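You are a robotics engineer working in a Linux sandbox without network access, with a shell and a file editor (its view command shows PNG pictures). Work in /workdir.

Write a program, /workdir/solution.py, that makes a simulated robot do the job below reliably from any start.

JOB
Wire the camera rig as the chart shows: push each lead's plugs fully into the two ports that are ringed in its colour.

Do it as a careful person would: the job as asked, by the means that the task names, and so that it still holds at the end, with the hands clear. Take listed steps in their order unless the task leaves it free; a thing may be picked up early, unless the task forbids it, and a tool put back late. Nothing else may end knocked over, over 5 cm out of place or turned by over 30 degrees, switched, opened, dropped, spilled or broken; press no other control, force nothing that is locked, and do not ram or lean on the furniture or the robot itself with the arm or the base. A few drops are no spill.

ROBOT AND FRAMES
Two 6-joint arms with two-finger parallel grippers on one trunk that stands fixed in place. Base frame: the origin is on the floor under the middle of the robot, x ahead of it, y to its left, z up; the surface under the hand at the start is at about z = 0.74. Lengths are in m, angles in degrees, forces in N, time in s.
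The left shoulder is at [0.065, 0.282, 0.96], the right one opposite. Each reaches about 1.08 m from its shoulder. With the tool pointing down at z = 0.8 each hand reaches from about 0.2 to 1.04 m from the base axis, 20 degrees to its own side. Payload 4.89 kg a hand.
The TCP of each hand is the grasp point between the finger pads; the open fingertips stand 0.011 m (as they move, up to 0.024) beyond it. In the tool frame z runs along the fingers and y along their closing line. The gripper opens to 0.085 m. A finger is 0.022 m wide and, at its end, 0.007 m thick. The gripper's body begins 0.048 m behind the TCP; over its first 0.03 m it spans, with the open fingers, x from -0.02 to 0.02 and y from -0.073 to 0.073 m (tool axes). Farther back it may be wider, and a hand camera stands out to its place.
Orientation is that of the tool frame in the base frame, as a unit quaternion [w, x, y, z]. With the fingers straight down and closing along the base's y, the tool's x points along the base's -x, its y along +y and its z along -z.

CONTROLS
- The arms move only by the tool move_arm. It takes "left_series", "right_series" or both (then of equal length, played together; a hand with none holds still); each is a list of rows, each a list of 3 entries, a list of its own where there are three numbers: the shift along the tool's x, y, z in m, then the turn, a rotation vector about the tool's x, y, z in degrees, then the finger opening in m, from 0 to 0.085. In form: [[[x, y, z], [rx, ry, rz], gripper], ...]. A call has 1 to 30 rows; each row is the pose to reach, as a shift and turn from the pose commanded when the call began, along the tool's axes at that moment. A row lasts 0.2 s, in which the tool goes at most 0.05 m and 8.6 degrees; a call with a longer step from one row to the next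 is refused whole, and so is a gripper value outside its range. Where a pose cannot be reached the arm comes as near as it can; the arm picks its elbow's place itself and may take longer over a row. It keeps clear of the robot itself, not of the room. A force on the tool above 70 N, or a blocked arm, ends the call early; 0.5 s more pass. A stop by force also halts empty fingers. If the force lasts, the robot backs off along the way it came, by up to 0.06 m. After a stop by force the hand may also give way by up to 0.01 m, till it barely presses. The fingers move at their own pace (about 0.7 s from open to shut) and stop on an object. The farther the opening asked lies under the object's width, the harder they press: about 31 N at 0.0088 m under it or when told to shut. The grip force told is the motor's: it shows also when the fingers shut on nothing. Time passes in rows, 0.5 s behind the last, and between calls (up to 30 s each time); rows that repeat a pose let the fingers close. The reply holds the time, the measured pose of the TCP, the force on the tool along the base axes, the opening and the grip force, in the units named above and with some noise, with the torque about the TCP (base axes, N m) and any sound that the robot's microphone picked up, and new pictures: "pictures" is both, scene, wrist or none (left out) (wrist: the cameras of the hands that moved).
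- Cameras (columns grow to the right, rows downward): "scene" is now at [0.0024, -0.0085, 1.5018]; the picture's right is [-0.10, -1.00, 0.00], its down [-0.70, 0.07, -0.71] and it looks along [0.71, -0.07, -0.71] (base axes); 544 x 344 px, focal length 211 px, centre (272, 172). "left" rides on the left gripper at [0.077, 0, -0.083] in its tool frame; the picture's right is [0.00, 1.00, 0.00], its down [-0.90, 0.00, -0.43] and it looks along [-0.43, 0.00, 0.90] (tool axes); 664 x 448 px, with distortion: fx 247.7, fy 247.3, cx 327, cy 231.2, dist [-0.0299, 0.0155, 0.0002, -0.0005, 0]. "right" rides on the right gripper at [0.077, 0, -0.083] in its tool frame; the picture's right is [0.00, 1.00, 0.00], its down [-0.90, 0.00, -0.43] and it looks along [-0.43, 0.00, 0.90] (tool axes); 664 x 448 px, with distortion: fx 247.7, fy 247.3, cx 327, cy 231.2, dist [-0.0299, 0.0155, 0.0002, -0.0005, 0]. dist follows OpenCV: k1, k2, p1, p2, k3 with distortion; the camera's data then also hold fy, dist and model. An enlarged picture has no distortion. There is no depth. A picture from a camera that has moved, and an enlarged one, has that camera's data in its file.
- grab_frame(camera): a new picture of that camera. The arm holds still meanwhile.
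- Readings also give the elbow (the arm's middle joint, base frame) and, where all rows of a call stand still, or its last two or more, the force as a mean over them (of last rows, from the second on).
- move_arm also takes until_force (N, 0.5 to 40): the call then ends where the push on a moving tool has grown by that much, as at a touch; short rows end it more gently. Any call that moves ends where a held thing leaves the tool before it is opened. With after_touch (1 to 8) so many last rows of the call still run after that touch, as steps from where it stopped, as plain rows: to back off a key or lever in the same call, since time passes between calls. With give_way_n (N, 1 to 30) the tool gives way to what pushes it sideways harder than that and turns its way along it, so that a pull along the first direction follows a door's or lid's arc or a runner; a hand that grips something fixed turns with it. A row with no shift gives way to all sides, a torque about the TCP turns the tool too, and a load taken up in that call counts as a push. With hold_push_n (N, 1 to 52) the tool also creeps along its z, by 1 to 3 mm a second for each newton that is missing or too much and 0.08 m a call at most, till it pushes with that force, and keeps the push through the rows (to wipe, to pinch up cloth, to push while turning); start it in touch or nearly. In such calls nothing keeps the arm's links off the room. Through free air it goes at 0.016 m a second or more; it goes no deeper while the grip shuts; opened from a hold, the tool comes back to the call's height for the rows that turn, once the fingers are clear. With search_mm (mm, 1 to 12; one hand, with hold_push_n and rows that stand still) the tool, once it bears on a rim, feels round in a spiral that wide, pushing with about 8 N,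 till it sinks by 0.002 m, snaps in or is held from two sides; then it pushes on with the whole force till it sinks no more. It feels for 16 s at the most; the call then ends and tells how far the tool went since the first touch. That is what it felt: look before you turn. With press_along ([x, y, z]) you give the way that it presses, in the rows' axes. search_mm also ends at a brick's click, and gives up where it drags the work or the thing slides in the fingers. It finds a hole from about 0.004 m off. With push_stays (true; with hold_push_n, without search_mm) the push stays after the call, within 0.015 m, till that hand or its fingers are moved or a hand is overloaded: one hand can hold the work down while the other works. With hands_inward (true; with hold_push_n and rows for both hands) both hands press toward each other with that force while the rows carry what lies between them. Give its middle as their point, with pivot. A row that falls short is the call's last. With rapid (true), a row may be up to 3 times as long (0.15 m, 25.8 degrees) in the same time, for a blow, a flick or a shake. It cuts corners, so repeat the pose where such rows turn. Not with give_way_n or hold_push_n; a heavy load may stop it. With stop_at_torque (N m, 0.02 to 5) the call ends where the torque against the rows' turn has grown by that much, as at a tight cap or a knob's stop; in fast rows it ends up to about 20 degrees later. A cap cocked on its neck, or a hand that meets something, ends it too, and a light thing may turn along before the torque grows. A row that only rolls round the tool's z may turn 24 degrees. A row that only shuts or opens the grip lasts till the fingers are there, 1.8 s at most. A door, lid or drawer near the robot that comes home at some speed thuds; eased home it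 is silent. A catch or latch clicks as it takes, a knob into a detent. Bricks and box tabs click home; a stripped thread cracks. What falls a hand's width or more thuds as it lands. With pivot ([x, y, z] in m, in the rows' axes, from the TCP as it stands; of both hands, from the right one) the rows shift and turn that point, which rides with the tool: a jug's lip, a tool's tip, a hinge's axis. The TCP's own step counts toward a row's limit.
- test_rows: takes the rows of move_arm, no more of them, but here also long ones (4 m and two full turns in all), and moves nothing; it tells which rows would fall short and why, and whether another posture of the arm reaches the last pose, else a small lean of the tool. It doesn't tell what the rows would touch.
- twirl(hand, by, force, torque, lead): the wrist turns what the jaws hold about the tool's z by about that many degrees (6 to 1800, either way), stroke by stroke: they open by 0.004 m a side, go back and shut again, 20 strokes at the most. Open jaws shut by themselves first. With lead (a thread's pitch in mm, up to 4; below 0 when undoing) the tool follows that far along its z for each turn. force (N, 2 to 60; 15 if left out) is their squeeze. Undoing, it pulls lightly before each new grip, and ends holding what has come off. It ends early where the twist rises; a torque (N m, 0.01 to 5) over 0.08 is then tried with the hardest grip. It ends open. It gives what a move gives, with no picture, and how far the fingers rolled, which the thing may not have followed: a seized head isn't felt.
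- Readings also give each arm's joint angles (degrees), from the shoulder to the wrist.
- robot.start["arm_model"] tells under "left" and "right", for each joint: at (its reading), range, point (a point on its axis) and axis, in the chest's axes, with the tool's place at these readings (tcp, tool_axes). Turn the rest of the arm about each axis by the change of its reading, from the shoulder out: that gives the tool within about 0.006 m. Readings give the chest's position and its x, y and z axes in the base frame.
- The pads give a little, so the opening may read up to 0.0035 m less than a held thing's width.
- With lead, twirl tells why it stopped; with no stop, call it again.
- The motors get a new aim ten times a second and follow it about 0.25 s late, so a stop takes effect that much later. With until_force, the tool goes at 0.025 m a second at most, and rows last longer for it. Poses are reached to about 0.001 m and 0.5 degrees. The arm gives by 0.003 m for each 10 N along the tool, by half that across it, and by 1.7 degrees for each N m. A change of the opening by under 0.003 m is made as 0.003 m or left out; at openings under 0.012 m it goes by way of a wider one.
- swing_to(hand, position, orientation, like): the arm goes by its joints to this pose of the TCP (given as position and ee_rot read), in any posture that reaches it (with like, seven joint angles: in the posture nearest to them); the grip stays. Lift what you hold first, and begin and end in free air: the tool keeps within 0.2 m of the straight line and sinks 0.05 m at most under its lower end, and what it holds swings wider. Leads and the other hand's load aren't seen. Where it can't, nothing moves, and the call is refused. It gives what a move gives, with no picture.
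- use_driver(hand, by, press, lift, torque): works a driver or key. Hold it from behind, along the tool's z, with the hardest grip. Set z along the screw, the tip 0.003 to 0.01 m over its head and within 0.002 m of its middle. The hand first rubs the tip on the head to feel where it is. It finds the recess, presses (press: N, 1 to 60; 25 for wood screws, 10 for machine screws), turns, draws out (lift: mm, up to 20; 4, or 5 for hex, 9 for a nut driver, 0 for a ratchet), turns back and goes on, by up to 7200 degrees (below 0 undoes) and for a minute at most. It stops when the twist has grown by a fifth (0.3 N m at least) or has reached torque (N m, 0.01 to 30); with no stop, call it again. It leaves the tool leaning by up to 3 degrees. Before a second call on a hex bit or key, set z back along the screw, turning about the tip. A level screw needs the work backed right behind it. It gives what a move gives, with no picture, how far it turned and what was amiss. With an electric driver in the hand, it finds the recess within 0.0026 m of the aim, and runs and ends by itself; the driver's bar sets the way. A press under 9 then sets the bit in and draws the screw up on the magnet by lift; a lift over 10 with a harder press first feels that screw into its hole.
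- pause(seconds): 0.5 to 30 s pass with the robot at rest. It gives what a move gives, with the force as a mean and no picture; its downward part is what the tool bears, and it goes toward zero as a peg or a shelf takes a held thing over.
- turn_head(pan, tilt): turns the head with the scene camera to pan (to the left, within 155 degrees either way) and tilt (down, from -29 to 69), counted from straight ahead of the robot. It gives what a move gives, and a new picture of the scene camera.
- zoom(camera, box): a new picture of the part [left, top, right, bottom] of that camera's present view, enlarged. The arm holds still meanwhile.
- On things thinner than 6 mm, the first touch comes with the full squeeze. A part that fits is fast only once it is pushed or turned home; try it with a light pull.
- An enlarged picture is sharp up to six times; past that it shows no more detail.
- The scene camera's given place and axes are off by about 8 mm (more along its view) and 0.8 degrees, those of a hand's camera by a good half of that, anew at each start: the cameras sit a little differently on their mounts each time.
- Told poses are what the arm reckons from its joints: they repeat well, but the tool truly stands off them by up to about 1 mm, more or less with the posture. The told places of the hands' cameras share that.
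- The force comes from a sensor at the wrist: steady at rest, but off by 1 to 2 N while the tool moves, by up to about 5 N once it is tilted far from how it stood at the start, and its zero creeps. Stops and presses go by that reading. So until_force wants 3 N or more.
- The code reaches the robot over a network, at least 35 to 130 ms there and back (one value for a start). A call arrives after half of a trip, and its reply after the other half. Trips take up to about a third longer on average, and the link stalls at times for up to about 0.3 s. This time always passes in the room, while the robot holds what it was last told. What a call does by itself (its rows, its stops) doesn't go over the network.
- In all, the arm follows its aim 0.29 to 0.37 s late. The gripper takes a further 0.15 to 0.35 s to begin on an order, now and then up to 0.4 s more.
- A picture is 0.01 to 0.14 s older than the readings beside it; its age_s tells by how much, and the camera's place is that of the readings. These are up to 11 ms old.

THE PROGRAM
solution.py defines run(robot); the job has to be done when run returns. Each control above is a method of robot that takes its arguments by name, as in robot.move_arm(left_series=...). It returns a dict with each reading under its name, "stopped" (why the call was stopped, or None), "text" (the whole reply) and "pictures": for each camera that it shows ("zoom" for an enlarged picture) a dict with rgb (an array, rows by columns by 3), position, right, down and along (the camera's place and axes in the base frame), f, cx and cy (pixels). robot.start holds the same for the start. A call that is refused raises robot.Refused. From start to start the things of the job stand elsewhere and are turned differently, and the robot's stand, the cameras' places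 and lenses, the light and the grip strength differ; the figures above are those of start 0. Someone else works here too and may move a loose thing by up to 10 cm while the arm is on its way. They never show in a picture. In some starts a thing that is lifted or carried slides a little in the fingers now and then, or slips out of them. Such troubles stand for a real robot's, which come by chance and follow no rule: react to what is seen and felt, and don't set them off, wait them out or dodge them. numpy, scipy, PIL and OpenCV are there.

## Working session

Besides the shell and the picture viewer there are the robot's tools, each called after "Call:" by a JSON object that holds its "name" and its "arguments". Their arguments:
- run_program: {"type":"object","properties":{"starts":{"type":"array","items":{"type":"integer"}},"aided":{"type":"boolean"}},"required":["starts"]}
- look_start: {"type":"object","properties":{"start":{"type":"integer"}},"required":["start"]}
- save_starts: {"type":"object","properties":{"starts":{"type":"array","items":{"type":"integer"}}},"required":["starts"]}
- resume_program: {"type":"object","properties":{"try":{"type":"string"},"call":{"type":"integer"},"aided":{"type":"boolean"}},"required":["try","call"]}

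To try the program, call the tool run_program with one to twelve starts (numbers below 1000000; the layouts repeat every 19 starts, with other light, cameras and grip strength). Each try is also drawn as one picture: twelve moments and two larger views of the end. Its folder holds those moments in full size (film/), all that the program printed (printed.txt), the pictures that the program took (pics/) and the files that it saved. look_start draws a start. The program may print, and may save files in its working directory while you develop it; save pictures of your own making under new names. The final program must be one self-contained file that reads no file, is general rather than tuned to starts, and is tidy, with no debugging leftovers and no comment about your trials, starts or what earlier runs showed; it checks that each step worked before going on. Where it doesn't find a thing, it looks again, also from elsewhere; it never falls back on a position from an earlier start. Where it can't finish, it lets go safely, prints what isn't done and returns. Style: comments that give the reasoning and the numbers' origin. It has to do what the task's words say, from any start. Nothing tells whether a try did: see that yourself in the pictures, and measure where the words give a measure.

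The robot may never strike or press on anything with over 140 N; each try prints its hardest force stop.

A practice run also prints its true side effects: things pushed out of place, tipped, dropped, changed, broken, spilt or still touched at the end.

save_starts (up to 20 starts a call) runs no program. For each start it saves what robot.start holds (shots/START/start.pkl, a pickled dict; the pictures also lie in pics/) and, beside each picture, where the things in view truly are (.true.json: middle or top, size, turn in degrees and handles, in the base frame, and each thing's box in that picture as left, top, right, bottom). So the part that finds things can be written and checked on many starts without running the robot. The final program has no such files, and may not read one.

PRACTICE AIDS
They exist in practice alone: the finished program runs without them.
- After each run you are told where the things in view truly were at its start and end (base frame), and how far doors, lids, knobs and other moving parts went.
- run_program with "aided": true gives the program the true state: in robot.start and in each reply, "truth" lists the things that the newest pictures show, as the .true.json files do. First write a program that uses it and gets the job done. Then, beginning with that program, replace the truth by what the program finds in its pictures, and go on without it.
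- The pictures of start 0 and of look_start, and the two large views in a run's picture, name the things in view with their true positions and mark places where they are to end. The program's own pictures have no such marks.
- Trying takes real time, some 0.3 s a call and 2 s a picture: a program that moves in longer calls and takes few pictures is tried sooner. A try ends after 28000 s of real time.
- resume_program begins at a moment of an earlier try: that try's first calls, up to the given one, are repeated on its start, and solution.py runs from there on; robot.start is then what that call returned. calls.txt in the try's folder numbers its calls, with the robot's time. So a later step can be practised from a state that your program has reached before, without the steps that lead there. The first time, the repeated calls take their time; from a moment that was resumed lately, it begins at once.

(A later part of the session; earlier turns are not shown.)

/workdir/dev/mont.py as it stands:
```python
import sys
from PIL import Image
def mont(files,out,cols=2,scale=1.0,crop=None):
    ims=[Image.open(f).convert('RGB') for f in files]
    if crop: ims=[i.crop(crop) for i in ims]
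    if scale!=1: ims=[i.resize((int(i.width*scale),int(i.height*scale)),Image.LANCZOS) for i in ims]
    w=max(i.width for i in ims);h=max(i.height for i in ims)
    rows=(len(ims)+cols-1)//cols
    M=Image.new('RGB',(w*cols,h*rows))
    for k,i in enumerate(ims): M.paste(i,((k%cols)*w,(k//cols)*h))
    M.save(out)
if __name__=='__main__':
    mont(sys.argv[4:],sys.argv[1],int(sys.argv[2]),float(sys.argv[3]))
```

View /workdir/dev/m1.png

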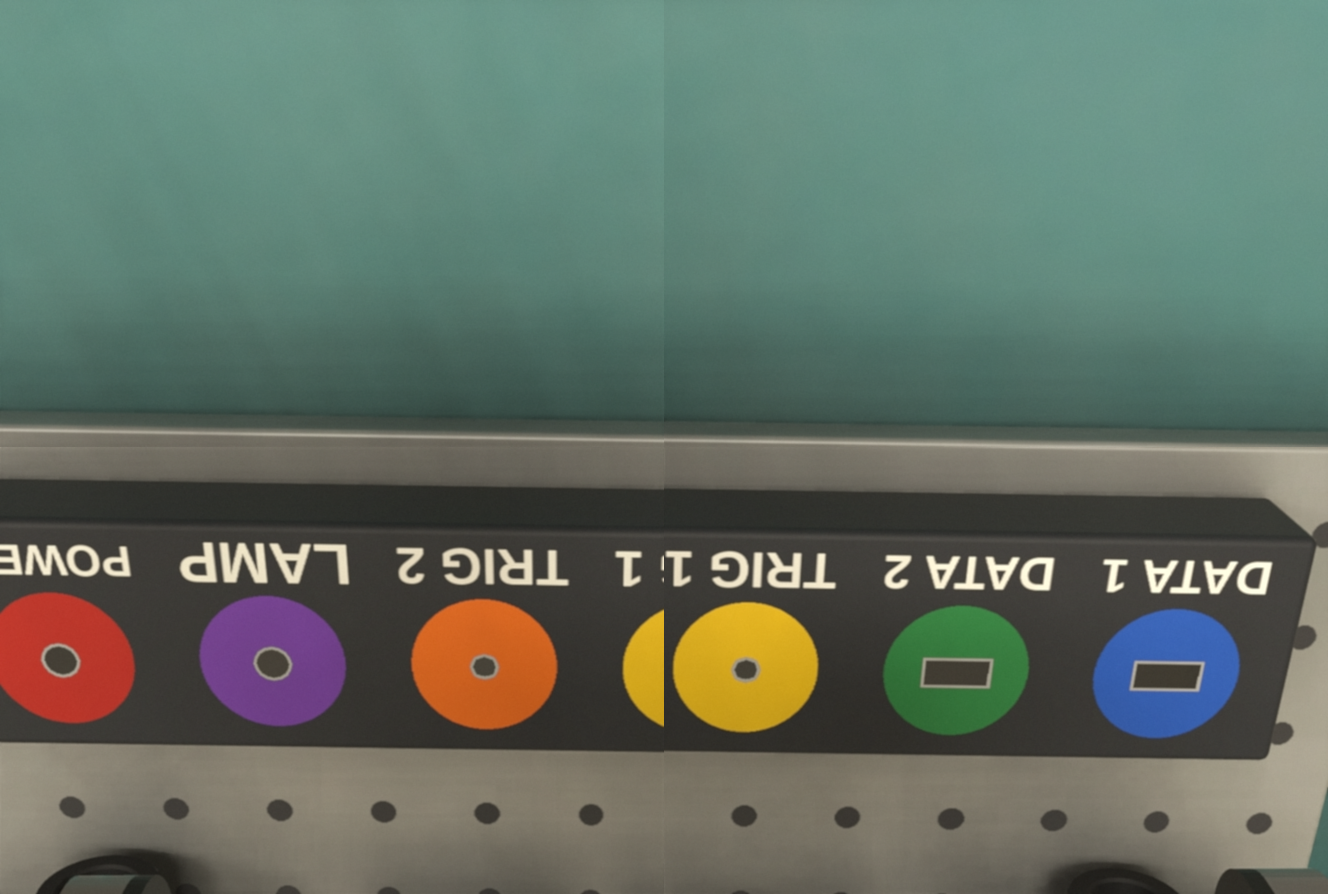

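View /workdir/dev/m2.png

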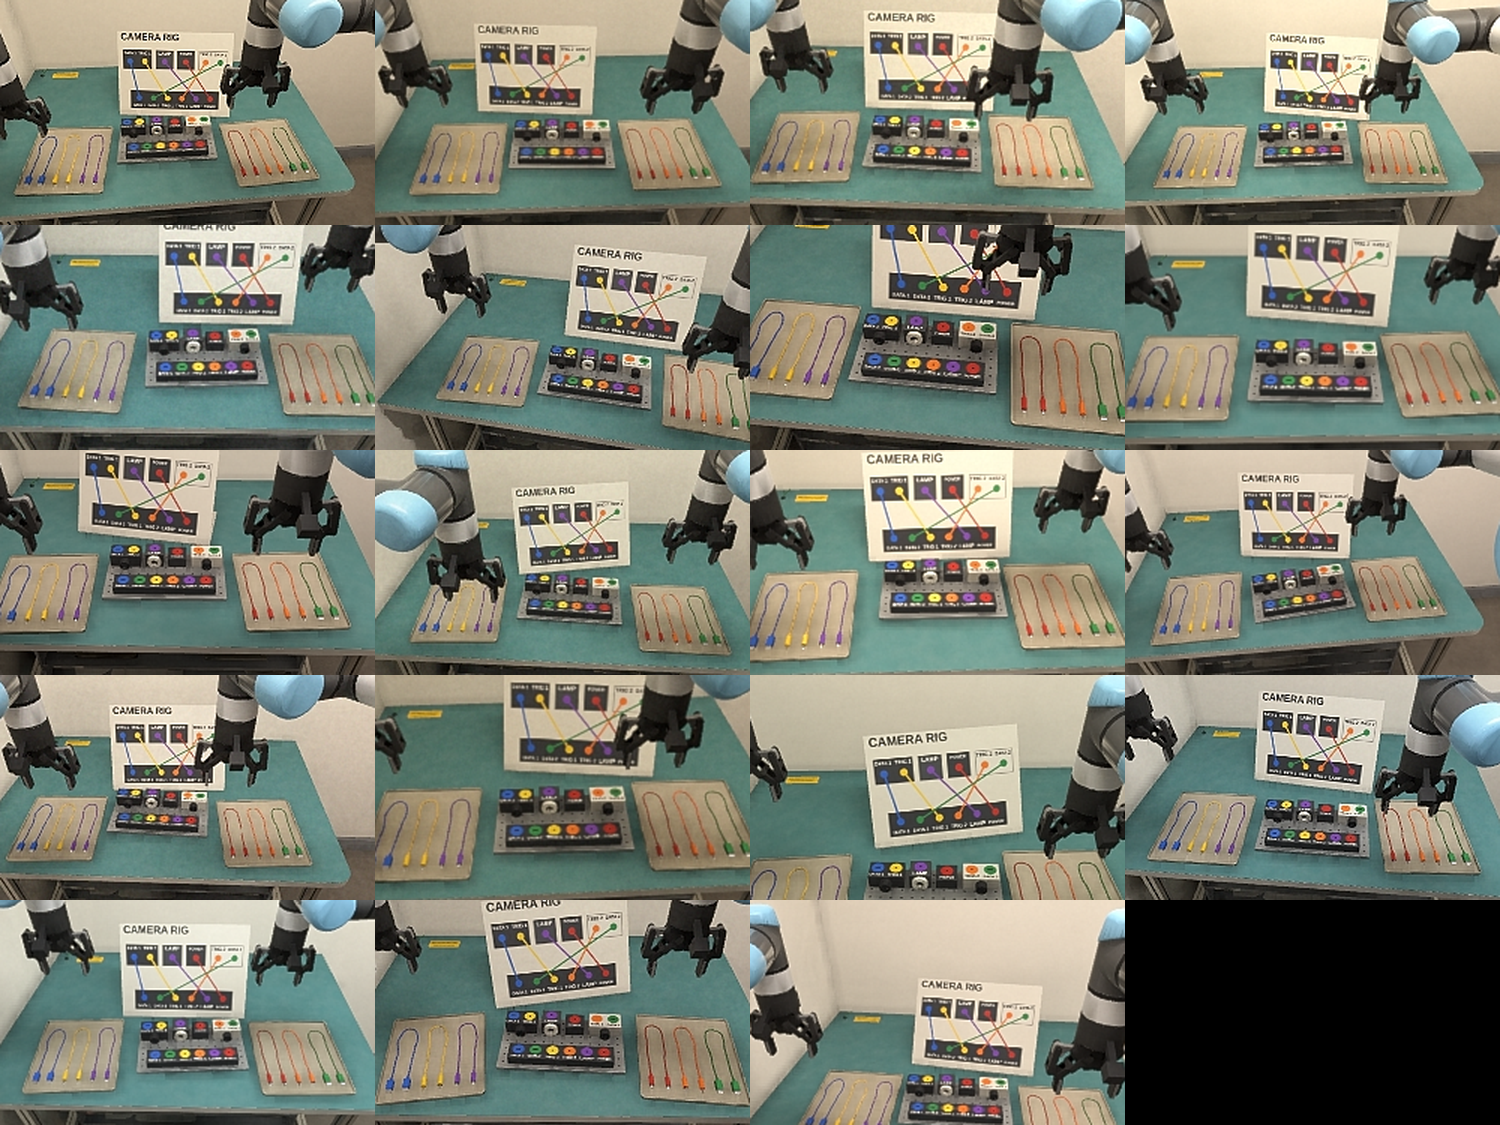

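```bash
cd /workdir; cat > dev/base.py <<'EOF'
import numpy as np, pickle, cv2, time
from scipy.spatial.transform import Rotation as Rot
def quat2R(q): return Rot.from_quat([q[1],q[2],q[3],q[0]]).as_matrix()
def R2quat(R):
    q=Rot.from_matrix(R).as_quat(); return [float(q[3]),float(q[0]),float(q[1]),float(q[2])]
DOWN=np.diag([-1.,1,-1])
def Rz(d): return Rot.from_euler('z',d,degrees=True).as_matrix()
def Ry(d): return Rot.from_euler('y',d,degrees=True).as_matrix()
def Rx(d): return Rot.from_euler('x',d,degrees=True).as_matrix()
CAMP=np.array([0.077,0,-0.083]); CAMA=np.array([-0.43,0,0.903])
class Bot:
    def __init__(s,robot):
        s.r=robot; s.last=robot.start; s.log=[]
        s.cmd={h:s.pose(h) for h in('left','right')}
        s.grip={h:min(0.085,robot.start[h+'_finger_gap']) for h in('left','right')}
    def pose(s,h): return np.array(s.last[h+'_position'],float),quat2R(s.last[h+'_ee_rot'])
    def move(s,h,p=None,R=None,g=None,v=0.04,w=7.5,hold=0,**kw):
        p0,R0=s.cmd[h]
        p=p0 if p is None else np.array(p,float); R=R0 if R is None else R
        g=s.grip[h] if g is None else g
        d=R0.T@(p-p0); rv=np.degrees(Rot.from_matrix(R0.T@R).as_rotvec())
        n=max(1,int(np.ceil(max(np.linalg.norm(d)/v,np.linalg.norm(rv)/w))))
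        if n+hold>30:
            s.move(h,(p+p0)/2,R0@Rot.from_rotvec(np.radians(rv/2)).as_matrix(),g,v,w,**kw)
            return s.move(h,p,R,g,v,w,hold,**kw)
        rows=[[(d*k/n).tolist(),(rv*k/n).tolist(),float(g)] for k in range(1,n+1)]
        rows+=[rows[-1]]*hold
        t=time.time()
        s.last=s.r.move_arm(**{h+'_series':rows},**kw); s.grip[h]=g
        if s.last['stopped'] or kw.get('hold_push_n'):
            print('STOP',s.last['stopped']); s.cmd[h]=s.pose(h)
        else: s.cmd[h]=(p,R)
        q,Q=s.pose(h)
        print('t=%.1f'%s.last['clock'],h,'at',q,'err mm',np.round((q-p)*1000,1),'deg %.2f'%np.degrees(Rot.from_matrix(Q.T@R).magnitude()),'F',s.last[h+'_wrist_force'],'gap',s.last[h+'_finger_gap'],s.last[h+'_grasp_force'],[l for l in s.last['text'].split('\n') if not l.startswith(('left_','right_','chest','head','clock'))])
        return s.last
    def pic(s,c,box=None,tag=''):
        r=s.r.zoom(camera=c,box=box) if box else s.r.grab_frame(camera=c)
        p=dict(r['pictures']['zoom' if box else c]); p['cam']=c; p['tag']=tag
        if c!='scene' and c+'_position' in r: s.last=r
        if c!='scene': p['tool']=s.pose(c); p['gap']=s.last[c+'_finger_gap']; p['q']=s.last[c+'_joint angles']
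        p['truth']=r.get('truth')
        s.log.append(p); return p
    def save(s,name='log.pkl'): pickle.dump(s.log,open(name,'wb'))
def look_pose(target,R,dist):
    return np.array(target)-R@(CAMP+CAMA*dist)
EOF
cat > dev/e1.py <<'EOF'
def run(robot):
    b=Bot(robot)
    print(robot.zoom(camera='left',box=[0,0,664,448]).keys())
    print(robot.grab_frame(camera='left').keys())
    T=np.array([0.74,-0.03,0.78])
    for h,sg in(('right',-1),('left',1)):
        home=b.cmd[h]
        for yaw,pitch,roll,d in[(0,15,0,.26),(0,0,0,.26),(0,-25,0,.26),(0,-45,0,.26),(40,10,0,.27),(-40,10,0,.27),(0,10,25,.27),(0,10,-25,.27),(-sg*70,-25,0,.27),(0,20,0,.2)]:
            R=Rz(yaw)@Rx(roll)@Ry(pitch)@DOWN
            p=look_pose(T,R,d)-R@np.array([0.03,0,0])
            b.move(h,p,R,hold=2)
            b.pic(h); b.pic(h,[160,80,494,305])
        b.move(h,home[0],home[1])
    b.save()
EOF
cat dev/base.py dev/e1.py > solution.py
```

```text
(no output)
```

Call:
{"name": "run_program", "arguments": {"starts": [0]}}

```text
start 0: the program ran to its end; ended at 61 s after 64 calls; force stops 0; side effects: none; picture: runs/004_start0/film.png
truly, at the start (base frame, m): blue lead middle [0.781, 0.366, 0.746]; blue plug middle [0.665, 0.392, 0.75], turned -93.0 degrees; blue plug middle [0.663, 0.352, 0.75], turned -93.0 degrees; yellow lead middle [0.777, 0.284, 0.746]; yellow plug middle [0.658, 0.311, 0.75], turned -93.0 degrees; yellow plug middle [0.656, 0.271, 0.75], turned -93.0 degrees; purple lead middle [0.772, 0.202, 0.746]; purple plug middle [0.656, 0.229, 0.75], turned -93.0 degrees; purple plug middle [0.654, 0.189, 0.75], turned -93.0 degrees; red lead middle [0.755, -0.292, 0.746]; red plug middle [0.637, -0.277, 0.75], turned -88.0 degrees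; red plug middle [0.639, -0.317, 0.75], turned -88.0 degrees; orange lead middle [0.759, -0.374, 0.746]; orange plug middle [0.638, -0.359, 0.75], turned -88.0 degrees; orange plug middle [0.64, -0.399, 0.75], turned -88.0 degrees; green lead middle [0.762, -0.456, 0.746]
truly, at the end (base frame, m): blue lead middle [0.781, 0.366, 0.746]; blue plug middle [0.665, 0.392, 0.75], turned -93.0 degrees; blue plug middle [0.663, 0.352, 0.75], turned -93.0 degrees; yellow lead middle [0.777, 0.284, 0.746]; yellow plug middle [0.658, 0.311, 0.75], turned -93.0 degrees; yellow plug middle [0.656, 0.271, 0.75], turned -93.0 degrees; purple lead middle [0.772, 0.202, 0.746]; purple plug middle [0.656, 0.229, 0.75], turned -93.0 degrees; purple plug middle [0.654, 0.189, 0.75], turned -93.0 degrees; red lead middle [0.755, -0.292, 0.746]; red plug middle [0.637, -0.277, 0.75], turned -88.0 degrees; red plug middle [0.639, -0.317, 0.75], turned -88.0 degrees; orange lead middle [0.759, -0.374, 0.746]; orange plug middle [0.638, -0.359, 0.75], turned -88.0 degrees; orange plug middle [0.64, -0.399, 0.75], turned -88.0 degrees; green lead middle [0.762, -0.456, 0.746]
by 0.005 m and 0.0 degrees)', "left joints allow a turn about the tool's z of: [190.0, -150.0]"]
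t=36.0 left at [ 0.732  -0.0264  0.932 ] err mm [-3.2  3.6  0.2] deg 0.51 F [-0.3, 0.0, 0.3] gap 0.0851 0.1 ["left joints allow a turn about the tool's z of: [200.0, -150.0]"]
t=38.2 left at [ 0.6688 -0.0263  0.9152] err mm [-2.7  3.7 -0.3] deg 0.21 F [-0.6, -0.7, 0.5] gap 0.0851 0.2 ["left joints allow a turn about the tool's z of: [200.0, -140.0]"]
t=40.1 left at [ 0.6265 -0.0264  0.8837] err mm [-2.8  3.6 -0.2] deg 0.24 F [-0.3, -1.1, 0.1] gap 0.0851 0.0 ["left joints allow a turn about the tool's z of: [200.0, -140.0]"]
t=43.2 left at [ 0.7514 -0.0138  0.9405] err mm [-3.1  4.   0.6] deg 0.47 F [0.3, 0.5, -0.1] gap 0.0851 0.1 ["left joints allow a turn about the tool's z of: [230.0, -110.0]"]
t=46.8 left at [ 0.7518 -0.0383  0.9401] err mm [-2.7  3.9  0.2] deg 0.59 F [-0.8, 0.9, -0.2] gap 0.0851 0.1 ["left joints allow a turn about the tool's z of: [160.0, -190.0]"]
t=48.3 left at [ 0.7524 -0.0557  0.935 ] err mm [-6.6 41.9 10. ] deg 32.01 F [-0.5, 0.0, 0.1] gap 0.0851 0.2 ['left hand out of reach, approached as far as the arm can: row 3 (row 3: joint 3 at its end (1 is at the shoulder); short by 0.007 m and 5.0 degrees)', "left joints allow a turn about the tool's z of: [170.0, -170.0]"]
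t=51.2 left at [0.811  0.0603 0.8952] err mm [ 52.   22.7 -29.8] deg 31.79 F [2.9, 0.2, 0.9] gap 0.0851 0.0 ["left joints allow a turn about the tool's z of: [140.0, -200.0]"]
t=54.5 left at [0.7717 0.0833 0.8932] err mm [ 57.8  41.7 -28.7] deg 31.95 F [2.9, -0.7, 1.3] gap 0.0851 0.1 ["left joints allow a turn about the tool's z of: [80.0, -270.0]"]
t=57.6 left at [ 0.795  -0.0072  0.8632] err mm [ 1.9 22.8 -1.3] deg 44.35 F [1.0, 0.0, 0.3] gap 0.0851 0.1 ['left hand out of reach, approached as far as the arm can: row 10 (row 10: joint 3 at its end (1 is at the shoulder); short by 0.013 m and 8.0 degrees)', "left joints allow a turn about the tool's z of: [140.0, -200.0]"]
STOP stopped in row 11 (left hand): the arm was blocked (forearm on something outside); the commanded pose is now the measured one
t=60.7 left at [0.8354 0.3145 0.8414] err mm [ 243.7    8.7 -160.4] deg 44.62 F [1.0, 0.2, 0.4] gap 0.0851 0.0 ["left joints allow a turn about the tool's z of: [120.0, -220.0]", 'the left forearm leant on something, up to 40 N', 'stops so far: 1', 'stopped in row 11 (left hand): the arm was blocked (forearm on something outside); the commanded pose is now the measured one']
```

```bash
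cd /workdir; d=$(ls -d runs/* | tail -1); ls $d; cat $d/printed.txt | cut -c1-250; python3 dev/mont.py dev/m1.png 4 0.55 $(ls $d/pics/*zoom.png | tail -20)
```

```text
calls.txt
film
film.png
log.pkl
pics
printed.txt
solution.py
dict_keys(['stopped', 'text', '0.98 times; it has an f, cx and cy of its own', 'pictures'])
dict_keys(['stopped', 'text', 'taken', 'pictures'])
t=3.1 right at [ 0.774  -0.0299  0.9278] err mm [-0.6  0.1 -0.1] deg 0.30 F [-1.0, 0.3, 0.1] gap 0.0851 0.1 ["right joints allow a turn about the tool's z of: [150.0, -190.0]"]
t=4.8 right at [ 0.7352 -0.0303  0.932 ] err mm [-0.  -0.3  0.2] deg 0.11 F [-0.4, -0.2, 0.2] gap 0.0851 0.0 ["right joints allow a turn about the tool's z of: [150.0, -190.0]"]
t=7.0 right at [ 0.6711 -0.0297  0.9156] err mm [-0.4  0.3  0.1] deg 0.17 F [-0.5, 0.4, -0.3] gap 0.0851 0.2 ["right joints allow a turn about the tool's z of: [150.0, -190.0]"]
t=8.9 right at [ 0.6292 -0.0298  0.884 ] err mm [-0.1  0.2  0.1] deg 0.27 F [-0.1, 0.9, 1.5] gap 0.0851 0.0 ["right joints allow a turn about the tool's z of: [150.0, -190.0]"]
t=12.1 right at [ 0.7542 -0.0181  0.9401] err mm [-0.3 -0.3  0.2] deg 0.21 F [-0.3, -0.4, 0.8] gap 0.0851 0.0 ["right joints allow a turn about the tool's z of: [190.0, -150.0]"]
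t=15.6 right at [ 0.755  -0.0428  0.94  ] err mm [ 0.5 -0.6  0.1] deg 0.36 F [0.0, 0.4, 0.3] gap 0.0851 0.1 ["right joints allow a turn about the tool's z of: [120.0, -230.0]"]
t=18.4 right at [ 0.7589 -0.0977  0.9254] err mm [-0.1 -0.1  0.4] deg 0.44 F [0.5, 1.0, 0.1] gap 0.0851 0.1 ["right joints allow a turn about the tool's z of: [170.0, -170.0]"]
t=20.8 right at [0.7586 0.0133 0.9249] err mm [ -0.4 -24.3  -0.1] deg 9.22 F [-0.9, 0.3, -0.3] gap 0.0851 0.1 ['right hand out of reach, approached as far as the arm can: row 6 (row 6: joint 3 at its end (1 is at the shoulder); short by 0.005 m and 2
t=24.6 right at [ 0.7138 -0.1241  0.8998] err mm [ -0.1 -22.5 -22.1] deg 9.06 F [0.9, 0.9, 0.5] gap 0.0851 0.1 ["right joints allow a turn about the tool's z of: [230.0, -110.0]"]
t=28.1 right at [ 0.7928 -0.0445  0.8548] err mm [ -0.3 -14.5  -9.7] deg 9.09 F [0.9, 0.7, 0.0] gap 0.0851 0.1 ["right joints allow a turn about the tool's z of: [160.0, -180.0]"]
t=31.2 right at [ 0.5683 -0.2722  1.0314] err mm [ -0.9 -45.  -43.3] deg 9.06 F [0.3, 0.1, -0.3] gap 0.0851 0.1 ["right joints allow a turn about the tool's z of: [170.0, -170.0]"]
t=34.1 left at [ 0.7723 -0.026   0.9281] err mm [-2.3  4.   0.2] deg 0.57 F [-0.2, 0.5, 0.4] gap 0.0851 0.0 ['left hand out of reach, approached as far as the arm can: row 10 (row 10: joint 3 at its end (1 is at the shoulder); short by 0.005 m and 0.
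t=36.0 left at [ 0.732  -0.0264  0.932 ] err mm [-3.2  3.6  0.2] deg 0.51 F [-0.3, 0.0, 0.3] gap 0.0851 0.1 ["left joints allow a turn about the tool's z of: [200.0, -150.0]"]
t=38.2 left at [ 0.6688 -0.0263  0.9152] err mm [-2.7  3.7 -0.3] deg 0.21 F [-0.6, -0.7, 0.5] gap 0.0851 0.2 ["left joints allow a turn about the tool's z of: [200.0, -140.0]"]
t=40.1 left at [ 0.6265 -0.0264  0.8837] err mm [-2.8  3.6 -0.2] deg 0.24 F [-0.3, -1.1, 0.1] gap 0.0851 0.0 ["left joints allow a turn about the tool's z of: [200.0, -140.0]"]
t=43.2 left at [ 0.7514 -0.0138  0.9405] err mm [-3.1  4.   0.6] deg 0.47 F [0.3, 0.5, -0.1] gap 0.0851 0.1 ["left joints allow a turn about the tool's z of: [230.0, -110.0]"]
t=46.8 left at [ 0.7518 -0.0383  0.9401] err mm [-2.7  3.9  0.2] deg 0.59 F [-0.8, 0.9, -0.2] gap 0.0851 0.1 ["left joints allow a turn about the tool's z of: [160.0, -190.0]"]
t=48.3 left at [ 0.7524 -0.0557  0.935 ] err mm [-6.6 41.9 10. ] deg 32.01 F [-0.5, 0.0, 0.1] gap 0.0851 0.2 ['left hand out of reach, approached as far as the arm can: row 3 (row 3: joint 3 at its end (1 is at the shoulder); short by 0.007 m and 5.0
t=51.2 left at [0.811  0.0603 0.8952] err mm [ 52.   22.7 -29.8] deg 31.79 F [2.9, 0.2, 0.9] gap 0.0851 0.0 ["left joints allow a turn about the tool's z of: [140.0, -200.0]"]
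t=54.5 left at [0.7717 0.0833 0.8932] err mm [ 57.8  41.7 -28.7] deg 31.95 F [2.9, -0.7, 1.3] gap 0.0851 0.1 ["left joints allow a turn about the tool's z of: [80.0, -270.0]"]
t=57.6 left at [ 0.795  -0.0072  0.8632] err mm [ 1.9 22.8 -1.3] deg 44.35 F [1.0, 0.0, 0.3] gap 0.0851 0.1 ['left hand out of reach, approached as far as the arm can: row 10 (row 10: joint 3 at its end (1 is at the shoulder); short by 0.013 m and 8.
STOP stopped in row 11 (left hand): the arm was blocked (forearm on something outside); the commanded pose is now the measured one
t=60.7 left at [0.8354 0.3145 0.8414] err mm [ 243.7    8.7 -160.4] deg 44.62 F [1.0, 0.2, 0.4] gap 0.0851 0.0 ["left joints allow a turn about the tool's z of: [120.0, -220.0]", 'the left forearm leant on something, up to 40 N', 'stops so far: 1', '
```

View /workdir/dev/m1.png

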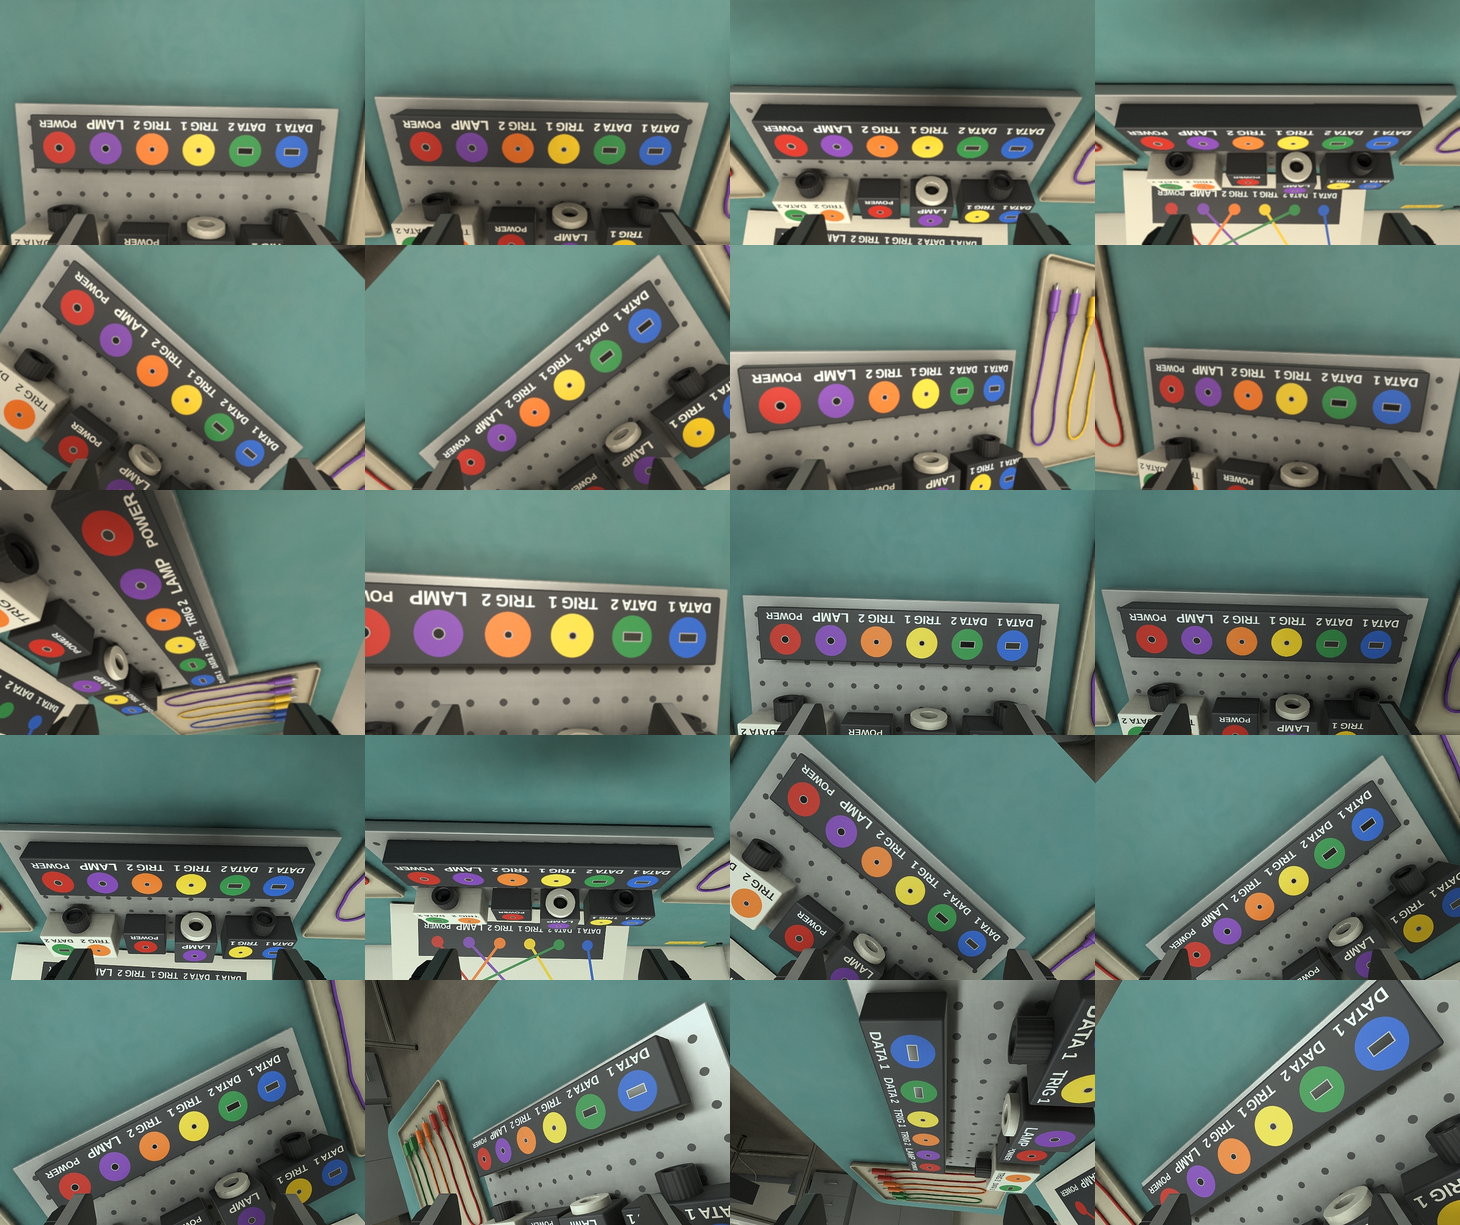

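```bash
cd /workdir; cat > dev/rigm.py <<'EOF'
import numpy as np, pickle, cv2, sys
from scipy.optimize import least_squares
from scipy.spatial.transform import Rotation as Rot
np.set_printoptions(precision=4,suppress=True,linewidth=200)
L=pickle.load(open('runs/004_start0/log.pkl','rb'))
HUE={'red':2,'orange':22,'yellow':47,'green':130,'blue':218,'purple':275}
def masks(rgb):
    hsv=cv2.cvtColor(rgb.astype(np.float32)/255,cv2.COLOR_RGB2HSV)
    out={}
    for c,h in HUE.items():
        d=np.abs((hsv[...,0]-h+180)%360-180)
        out[c]=(d<(11 if c in('red','orange','yellow') else 22))&(hsv[...,1]>(0.38 if c in('purple','green','blue') else 0.55))&(hsv[...,2]>0.2)
    return out
def cam(p): return np.array(p['position']),np.stack([p['right'],p['down'],p['along']],1)
def ray(p,uv):
    K=np.array([[p['f'],0,p['cx']],[0,p.get('fy',p['f']),p['cy']],[0,0,1]])
    return cv2.undistortPoints(np.array(uv,float).reshape(-1,1,2),K,np.array(p.get('dist',np.zeros(5)))).reshape(-1,2)
obs=[]
for i,p in enumerate(L):
    C,R=cam(p)
    for c,m in masks(p['rgb']).items():
        cs,hier=cv2.findContours(m.astype(np.uint8),cv2.RETR_EXTERNAL,cv2.CHAIN_APPROX_NONE)
        for k in cs:
            if len(k)<30: continue
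            e=cv2.fitEllipse(k); A=cv2.contourArea(k)
            if abs(A/(np.pi/4*e[1][0]*e[1][1])-1)>0.03 or min(e[1])<9: continue
            n=ray(p,[e[0]])[0]; d=R@np.array([*n,1])
            if d[2]>-0.2: continue
            X=C+d*(0.785-C[2])/d[2]
            if abs(X[1]+0.03)<0.16 and 0.65<X[0]<0.9: obs.append((i,c,X,k[:,0,:].astype(float),n))
for c in HUE:
    print(c,np.array(sorted([tuple(o[2][:2]) for o in obs if o[1]==c]))[::4].round(3).tolist())
pickle.dump(obs,open('dev/obs.pkl','wb'))
EOF
python3 dev/rigm.py
```

```text
Traceback (most recent call last):
  File "/workdir/dev/rigm.py", line 26, in <module>
    if abs(A/(np.pi/4*e[1][0]*e[1][1])-1)>0.03 or min(e[1])<9: continue
           ~^^~~~~~~~~~~~~~~~~~~~~~~~~
ZeroDivisionError: float division by zero
```

```bash
cd /workdir; sed -i 's/if abs(A\/(np.pi\/4\*e\[1\]\[0\]\*e\[1\]\[1\])-1)>0.03 or min(e\[1\])<9/if min(e[1])<9 or abs(A\/(np.pi\/4*e[1][0]*e[1][1])-1)>0.03/' dev/rigm.py; python3 dev/rigm.py
```

```text
red [[0.744, -0.144], [0.746, -0.142], [0.748, -0.145], [0.749, -0.143], [0.75, -0.148], [0.751, -0.146], [0.751, -0.145], [0.752, -0.14], [0.754, -0.144], [0.864, -0.072], [0.865, -0.075], [0.866, -0.077], [0.867, -0.07], [0.87, -0.072], [0.872, -0.07]]
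orange [[0.747, -0.056], [0.747, -0.061], [0.75, -0.061], [0.752, -0.059], [0.752, -0.056], [0.753, -0.06], [0.753, -0.061], [0.753, -0.058], [0.753, -0.063], [0.755, -0.059], [0.866, -0.133], [0.867, -0.146], [0.872, -0.125]]
yellow [[0.747, -0.014], [0.749, -0.014], [0.751, -0.015], [0.753, -0.013], [0.753, -0.019], [0.754, -0.018], [0.754, -0.016], [0.754, -0.019], [0.756, -0.016], [0.87, 0.045], [0.872, 0.052], [0.873, 0.056], [0.876, 0.057], [0.884, 0.058]]
green [[0.747, 0.028], [0.75, 0.023], [0.752, 0.028], [0.753, 0.028], [0.754, 0.025], [0.754, 0.027], [0.755, 0.025], [0.755, 0.021], [0.755, 0.023], [0.756, 0.024], [0.865, -0.177], [0.867, -0.182]]
blue [[0.748, 0.07], [0.751, 0.071], [0.752, 0.072], [0.754, 0.071], [0.755, 0.067], [0.755, 0.065], [0.755, 0.07], [0.756, 0.068], [0.756, 0.065], [0.757, 0.065], [0.87, 0.089], [0.873, 0.09], [0.876, 0.098]]
purple [[0.746, -0.099], [0.746, -0.099], [0.749, -0.103], [0.75, -0.101], [0.751, -0.104], [0.751, -0.105], [0.752, -0.105], [0.752, -0.097], [0.752, -0.1], [0.754, -0.102], [0.874, -0.003], [0.875, -0.044], [0.877, -0.002], [0.885, 0.018], [0.896, -0.004]]
```

```bash
cd /workdir; cat >> dev/rigm.py <<'EOF'
names=[c+r for r in('H','D') for c in HUE]
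X0={}
for c in HUE:
    for r in 'HD':
        X0[c+r]=np.median([o[2] for o in obs if o[1]==c and (o[2][0]<0.8)==(r=='H')],0)
O=[]
for i,c,X,k,n in obs:
    nm=c+('H' if X[0]<0.8 else 'D')
    if np.linalg.norm(X-X0[nm])>0.03: continue
    if L[i].get('dist') is not None: continue
    O.append((i,names.index(nm),ray(L[i],k[::max(1,len(k)//24)]),L[i]['f']))
def res(x,detail=False):
    P=x[:36].reshape(12,3); rad=x[36:48]; out=[]
    for i,j,n,f in O:
        C,R=cam(L[i]); o=48+6*(L[i]['cam']=='left')
        C=C+R@x[o:o+3]; R=R@Rot.from_rotvec(x[o+3:o+6]).as_matrix()
        d=np.c_[n,np.ones(len(n))]@R.T
        X=C+d*((P[j,2]-C[2])/d[:,2])[:,None]
        e=X[:,:2]-P[j,:2]; r=np.linalg.norm(e,axis=1)
        out.append((r-rad[j])*1000*np.abs(d[:,2])/np.linalg.norm(d,axis=1))
        if detail: print(i,names[j],(2*np.mean((r-r.mean())[:,None]*e/r[:,None],0)*1000).round(2))
    return np.concatenate(out)
x=np.r_[np.array([X0[n] for n in names]).ravel(),[0.014]*12,np.zeros(12)]
s=least_squares(res,x,loss='soft_l1',f_scale=0.3,x_scale=0.001)
x=s.x; print('rms',np.sqrt(np.mean(s.fun**2)))
res(x,True)
P=x[:36].reshape(12,3)
u=P[4]-P[0]; u[2]=0; u/=np.linalg.norm(u); v=np.array([u[1],-u[0],0]); o=(P[4]+P[0])/2
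print('origin',o,'yaw',np.degrees(np.arctan2(v[1],v[0])))
for j,n in enumerate(names): print(n,P[j],np.array([(P[j]-o)@v,(P[j]-o)@u,P[j,2]-o[2]]),x[36+j].round(4),sum(1 for q in O if q[1]==j))
print(x[48:51]*1000,np.degrees(x[51:54]),x[54:57]*1000,np.degrees(x[57:60]))
EOF
python3 dev/rigm.py | tail -n +7 | awk 'NR<=1 || NR%5==0 || /origin/{print} /origin/{f=1;next} f'
```

```text
rms 0.4764333997238915
1 greenH [ 0.05 -0.02]
3 yellowH [ 0.18 -0.14]
5 redH [-0.37  0.42]
5 greenH [-0.29  0.  ]
7 redH [-0.38  0.76]
7 purpleH [-0.15  0.59]
9 yellowH [ 0.45 -0.11]
11 orangeH [-0.34  0.35]
11 purpleH [-0.31  0.29]
13 blueD [-0.09 -1.35]
15 yellowH [0.49 0.19]
17 redH [ 0.45 -0.15]
17 blueD [1.09 0.44]
19 yellowH [-0.07  0.  ]
21 orangeH [-0.3  -0.25]
23 redH [-0.3  -0.26]
23 purpleH [-0.34 -0.16]
25 greenH [-0.1   0.25]
27 redH [ 0.02 -0.19]
29 redD [-0.62 -0.18]
29 greenH [-0.61  0.28]
31 yellowD [ 0.14 -0.29]
33 orangeH [ 0.09 -0.37]
33 purpleH [ 0.01 -0.27]
35 blueH [ 0.16 -0.25]
37 yellowH [ 0.07 -1.75]
39 yellowH [ 0.11 -0.29]
origin [ 0.7518 -0.0405  0.7805] yaw -1.2974178224691
redH [ 0.7493 -0.1495  0.7804] [ 0.     -0.109  -0.0001] 0.0147 17
redH [ 0.7493 -0.1495  0.7804] [ 0.     -0.109  -0.0001] 0.0147 17
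orangeH [ 0.7514 -0.0623  0.7803] [ 0.0001 -0.0218 -0.0002] 0.015 20
yellowH [ 0.7525 -0.0186  0.7801] [ 0.0002  0.0219 -0.0004] 0.0149 19
greenH [0.7533 0.0249 0.7805] [0.     0.0654 0.    ] 0.0147 20
blueH [0.7542 0.0684 0.7806] [0.     0.109  0.0001] 0.0152 20
purpleH [ 0.7503 -0.106   0.7804] [-0.     -0.0655 -0.    ] 0.0147 20
purpleH [ 0.7503 -0.106   0.7804] [-0.     -0.0655 -0.    ] 0.0147 20
redD [ 0.864  -0.0751  0.7865] [ 0.113  -0.0321  0.006 ] 0.0149 8
orangeD [ 0.8629 -0.1345  0.7921] [ 0.1132 -0.0914  0.0116] 0.0142 3
yellowD [0.8668 0.0483 0.7924] [0.113  0.0914 0.0119] 0.0155 4
greenD [ 0.8719 -0.1837  0.7861] [ 0.1234 -0.1404  0.0056] 0.0087 0
blueD [0.8677 0.0915 0.7926] [0.1129 0.1346 0.0121] 0.0152 3
blueD [0.8677 0.0915 0.7926] [0.1129 0.1346 0.0121] 0.0152 3
purpleD [ 0.8667 -0.0112  0.7979] [0.1142 0.0319 0.0174] 0.0146 3
[-3.2991 -0.4684 -0.5057] [ 0.4165 -0.3143  0.35  ] [-0.696  -0.0817 -6.1881] [ 0.5856  0.0687 -0.191 ]
```

```bash
cd /workdir; python3 - <<'EOF'
s=open('dev/base.py').read()
s=s.replace("""        if s.last['stopped'] or kw.get('hold_push_n'):""","""        if s.last['stopped'] or kw.get('hold_push_n') or 'out of reach' in s.last['text']:""")
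s=s.replace("if not l.startswith(('left_','right_','chest','head','clock'))])","if not l.startswith(('left_','right_','chest','head','clock','left joints allow','right joints allow'))],'T',s.last[h+'_wrist_torque'])")
s+='''
def truth(b,name):
    r=b.r.grab_frame(camera='scene')
    T=[t for t in r['truth'] if t['name'].startswith(name)]
    for t in T: print('   ',t)
    return T
'''
open('dev/base.py','w').write(s)
EOF
cat > dev/e2.py <<'EOF'
def run(robot):
    b=Bot(robot); h='left'
    a=45
    # observer
    Ro=Rz(70)@Ry(-35)@DOWN
    b.move('right',[0.70,-0.22,0.93],Ro)
    yaw=-3
    u=Rz(yaw)@np.array([-1.,0,0])
    c=np.array([0.654,0.189,0.750])-u*0.002
    R=Rz(yaw)@Ry(a)@DOWN
    s,co=np.sin(np.radians(a)),np.cos(np.radians(a))
    gp=np.array([-0.011+0.00275/s,0,0.0235-0.00275/co])
    p=c-R@gp
    b.move(h,p+[0,0,0.06],R,g=0.03,hold=2)
    b.pic(h); b.pic(h,[220,150,440,300])
    b.move(h,p+[0,0,0.008],hold=1)
    b.move(h,p+[0,0,-0.006],until_force=3,v=0.002)
    b.pic(h,[220,150,440,300])
    print('touch', b.pose(h)[0]-p)
    b.move(h,b.pose(h)[0]+[0,0,0.0015],hold=1)
    b.move(h,g=0.0)
    b.pic(h,[220,150,440,300])
    truth(b,'purple')
    b.move(h,b.cmd[h][0]+[0,0,0.1],hold=1)
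    b.pic(h,[220,150,440,300])
    truth(b,'purple')
    port=np.array([0.8667,-0.0112,0.7979])
    R2=Rz(-1.3)@Ry(a-90)@DOWN
    b.move(h,[0.68,0.12,0.88],R2)
    b.pic('scene',[180,100,340,210])
    p2=port+[0,0,0.026]-R2@gp
    b.move(h,p2+[0,0,0.03],R2,hold=2)
    b.pic(h); b.pic(h,[220,150,440,300]); b.pic('right'); b.pic('scene',[180,100,340,210])
    truth(b,'purple')
    b.move(h,p2+[0,0,0.004],R2,hold=2)
    b.pic(h,[220,150,440,300])
    truth(b,'purple')
    print(b.pose(h))
    b.save()
EOF
cat dev/base.py dev/e2.py > solution.py
```

```text
(no output)
```

Call:
{"name": "run_program", "arguments": {"starts": [0], "aided": true}}

```text
start 0: the program ran to its end; ended at 21 s after 25 calls; force stops 0; side effects: rig purple lead b is still touched; picture: runs/005_start0/film.png
truly, at the start (base frame, m): blue lead middle [0.781, 0.366, 0.746]; blue plug middle [0.665, 0.392, 0.75], turned -93.0 degrees; blue plug middle [0.663, 0.352, 0.75], turned -93.0 degrees; yellow lead middle [0.777, 0.284, 0.746]; yellow plug middle [0.658, 0.311, 0.75], turned -93.0 degrees; yellow plug middle [0.656, 0.271, 0.75], turned -93.0 degrees; purple lead middle [0.772, 0.202, 0.746]; purple plug middle [0.656, 0.229, 0.75], turned -93.0 degrees; purple plug middle [0.654, 0.189, 0.75], turned -93.0 degrees; red lead middle [0.755, -0.292, 0.746]; red plug middle [0.637, -0.277, 0.75], turned -88.0 degrees; red plug middle [0.639, -0.317, 0.75], turned -88.0 degrees; orange lead middle [0.759, -0.374, 0.746]; orange plug middle [0.638, -0.359, 0.75], turned -88.0 degrees; orange plug middle [0.64, -0.399, 0.75], turned -88.0 degrees; green lead middle [0.762, -0.456, 0.746]
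truly, at the end (base frame, m): blue lead middle [0.781, 0.366, 0.746]; blue plug middle [0.665, 0.392, 0.75], turned -93.0 degrees; blue plug middle [0.663, 0.352, 0.75], turned -93.0 degrees; yellow lead middle [0.777, 0.284, 0.746]; yellow plug middle [0.658, 0.311, 0.75], turned -93.0 degrees; yellow plug middle [0.656, 0.271, 0.75], turned -93.0 degrees; purple lead middle [0.879, 0.086, 0.798]; purple plug middle [0.739, 0.173, 0.751], turned -123.0 degrees; purple plug middle [0.868, -0.011, 0.824], turned -92.0 degrees; red lead middle [0.755, -0.292, 0.746]; orange lead middle [0.759, -0.374, 0.746]; green lead middle [0.762, -0.456, 0.746]; camera rig middle [0.805, -0.042, 0.769], turned -91.0 degrees; wiring chart middle [1.047, -0.093, 0.873], turned -97.0 degrees; second lead tray middle [0.737, -0.375, 0.746], turned -88.0 degrees; first lead tray middle [0.755, 0.285, 0.746], turned -93.0 degrees
75]], 'top_z': 0.75}
    {'name': 'purple plug', 'centre': [0.656, 0.229, 0.75], 'size': [0.012, 0.012, 0.048], 'yaw': -93.0, 'tilt': 90, 'foot_top_z': [0.744, 0.756]}
    {'name': 'purple plug', 'centre': [0.654, 0.188, 0.75], 'size': [0.012, 0.012, 0.048], 'yaw': -93.0, 'tilt': 90, 'foot_top_z': [0.744, 0.756]}
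t=13.3 left at [0.6649 0.188  0.871 ] err mm [-0.3  0.1  0.3] deg 0.11 F [0.4, 0.6, -0.1] gap 0.0119 30.6 [] T [-0.06, 0.05, 0.06]
    {'name': 'purple lead', 'centre': [0.761, 0.183, 0.779], 'corners': [[0.675, 0.187, 0.851], [0.831, 0.144, 0.765], [0.835, 0.168, 0.748], [0.674, 0.231, 0.75]], 'top_z': 0.851}
    {'name': 'purple plug', 'centre': [0.653, 0.236, 0.75], 'size': [0.012, 0.012, 0.048], 'yaw': -102.0, 'tilt': 90, 'foot_top_z': [0.742, 0.758]}
    {'name': 'purple plug', 'centre': [0.653, 0.188, 0.851], 'size': [0.012, 0.012, 0.048], 'yaw': -93.0, 'tilt': 90, 'foot_top_z': [0.844, 0.857]}
t=16.6 left at [0.6794 0.1202 0.8805] err mm [-0.6  0.2  0.5] deg 0.31 F [-0.2, -1.0, -0.2] gap 0.0119 30.8 [] T [0.12, 0.02, 0.08]
t=19.1 left at [ 0.8473 -0.0113  0.8624] err mm [-0.5 -0.5 -0.3] deg 0.31 F [-0.3, -1.4, 0.2] gap 0.0119 30.2 [] T [0.16, 0.05, 0.15]
    {'name': 'purple lead', 'centre': [0.877, 0.086, 0.816], 'corners': [[0.758, 0.164, 0.753], [0.868, -0.012, 0.872], [0.939, 0.095, 0.808], [0.758, 0.164, 0.753]], 'top_z': 0.898}
    {'name': 'purple plug', 'centre': [0.739, 0.173, 0.751], 'size': [0.012, 0.012, 0.048], 'yaw': -122.0, 'tilt': 85, 'foot_top_z': [0.741, 0.762]}
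    {'name': 'purple plug', 'centre': [0.868, -0.012, 0.85], 'size': [0.012, 0.012, 0.048], 'yaw': -92.0, 'tilt': 1, 'foot_top_z': [0.826, 0.874]}
t=20.9 left at [ 0.8474 -0.0107  0.8359] err mm [-0.4  0.1 -0.8] deg 0.31 F [-0.9, -1.1, 0.3] gap 0.0119 30.2 [] T [0.11, -0.01, 0.13]
    {'name': 'purple lead', 'centre': [0.879, 0.086, 0.798], 'corners': [[0.758, 0.165, 0.754], [0.868, -0.012, 0.846], [0.943, 0.095, 0.785], [0.758, 0.165, 0.754]], 'top_z': 0.871}
    {'name': 'purple plug', 'centre': [0.739, 0.173, 0.751], 'size': [0.012, 0.012, 0.048], 'yaw': -123.0, 'tilt': 84, 'foot_top_z': [0.741, 0.762]}
    {'name': 'purple plug', 'centre': [0.868, -0.011, 0.824], 'size': [0.012, 0.012, 0.048], 'yaw': -92.0, 'tilt': 1, 'foot_top_z': [0.8, 0.848]}
(array([ 0.8474, -0.0107,  0.8359]), array([[-7.07783025e-01,  2.78469518e-02,  7.05880823e-01],
       [ 2.02061419e-02,  9.99611959e-01, -1.91740324e-02],
       [-7.06140851e-01,  6.92073360e-04, -7.08071056e-01]]))
```

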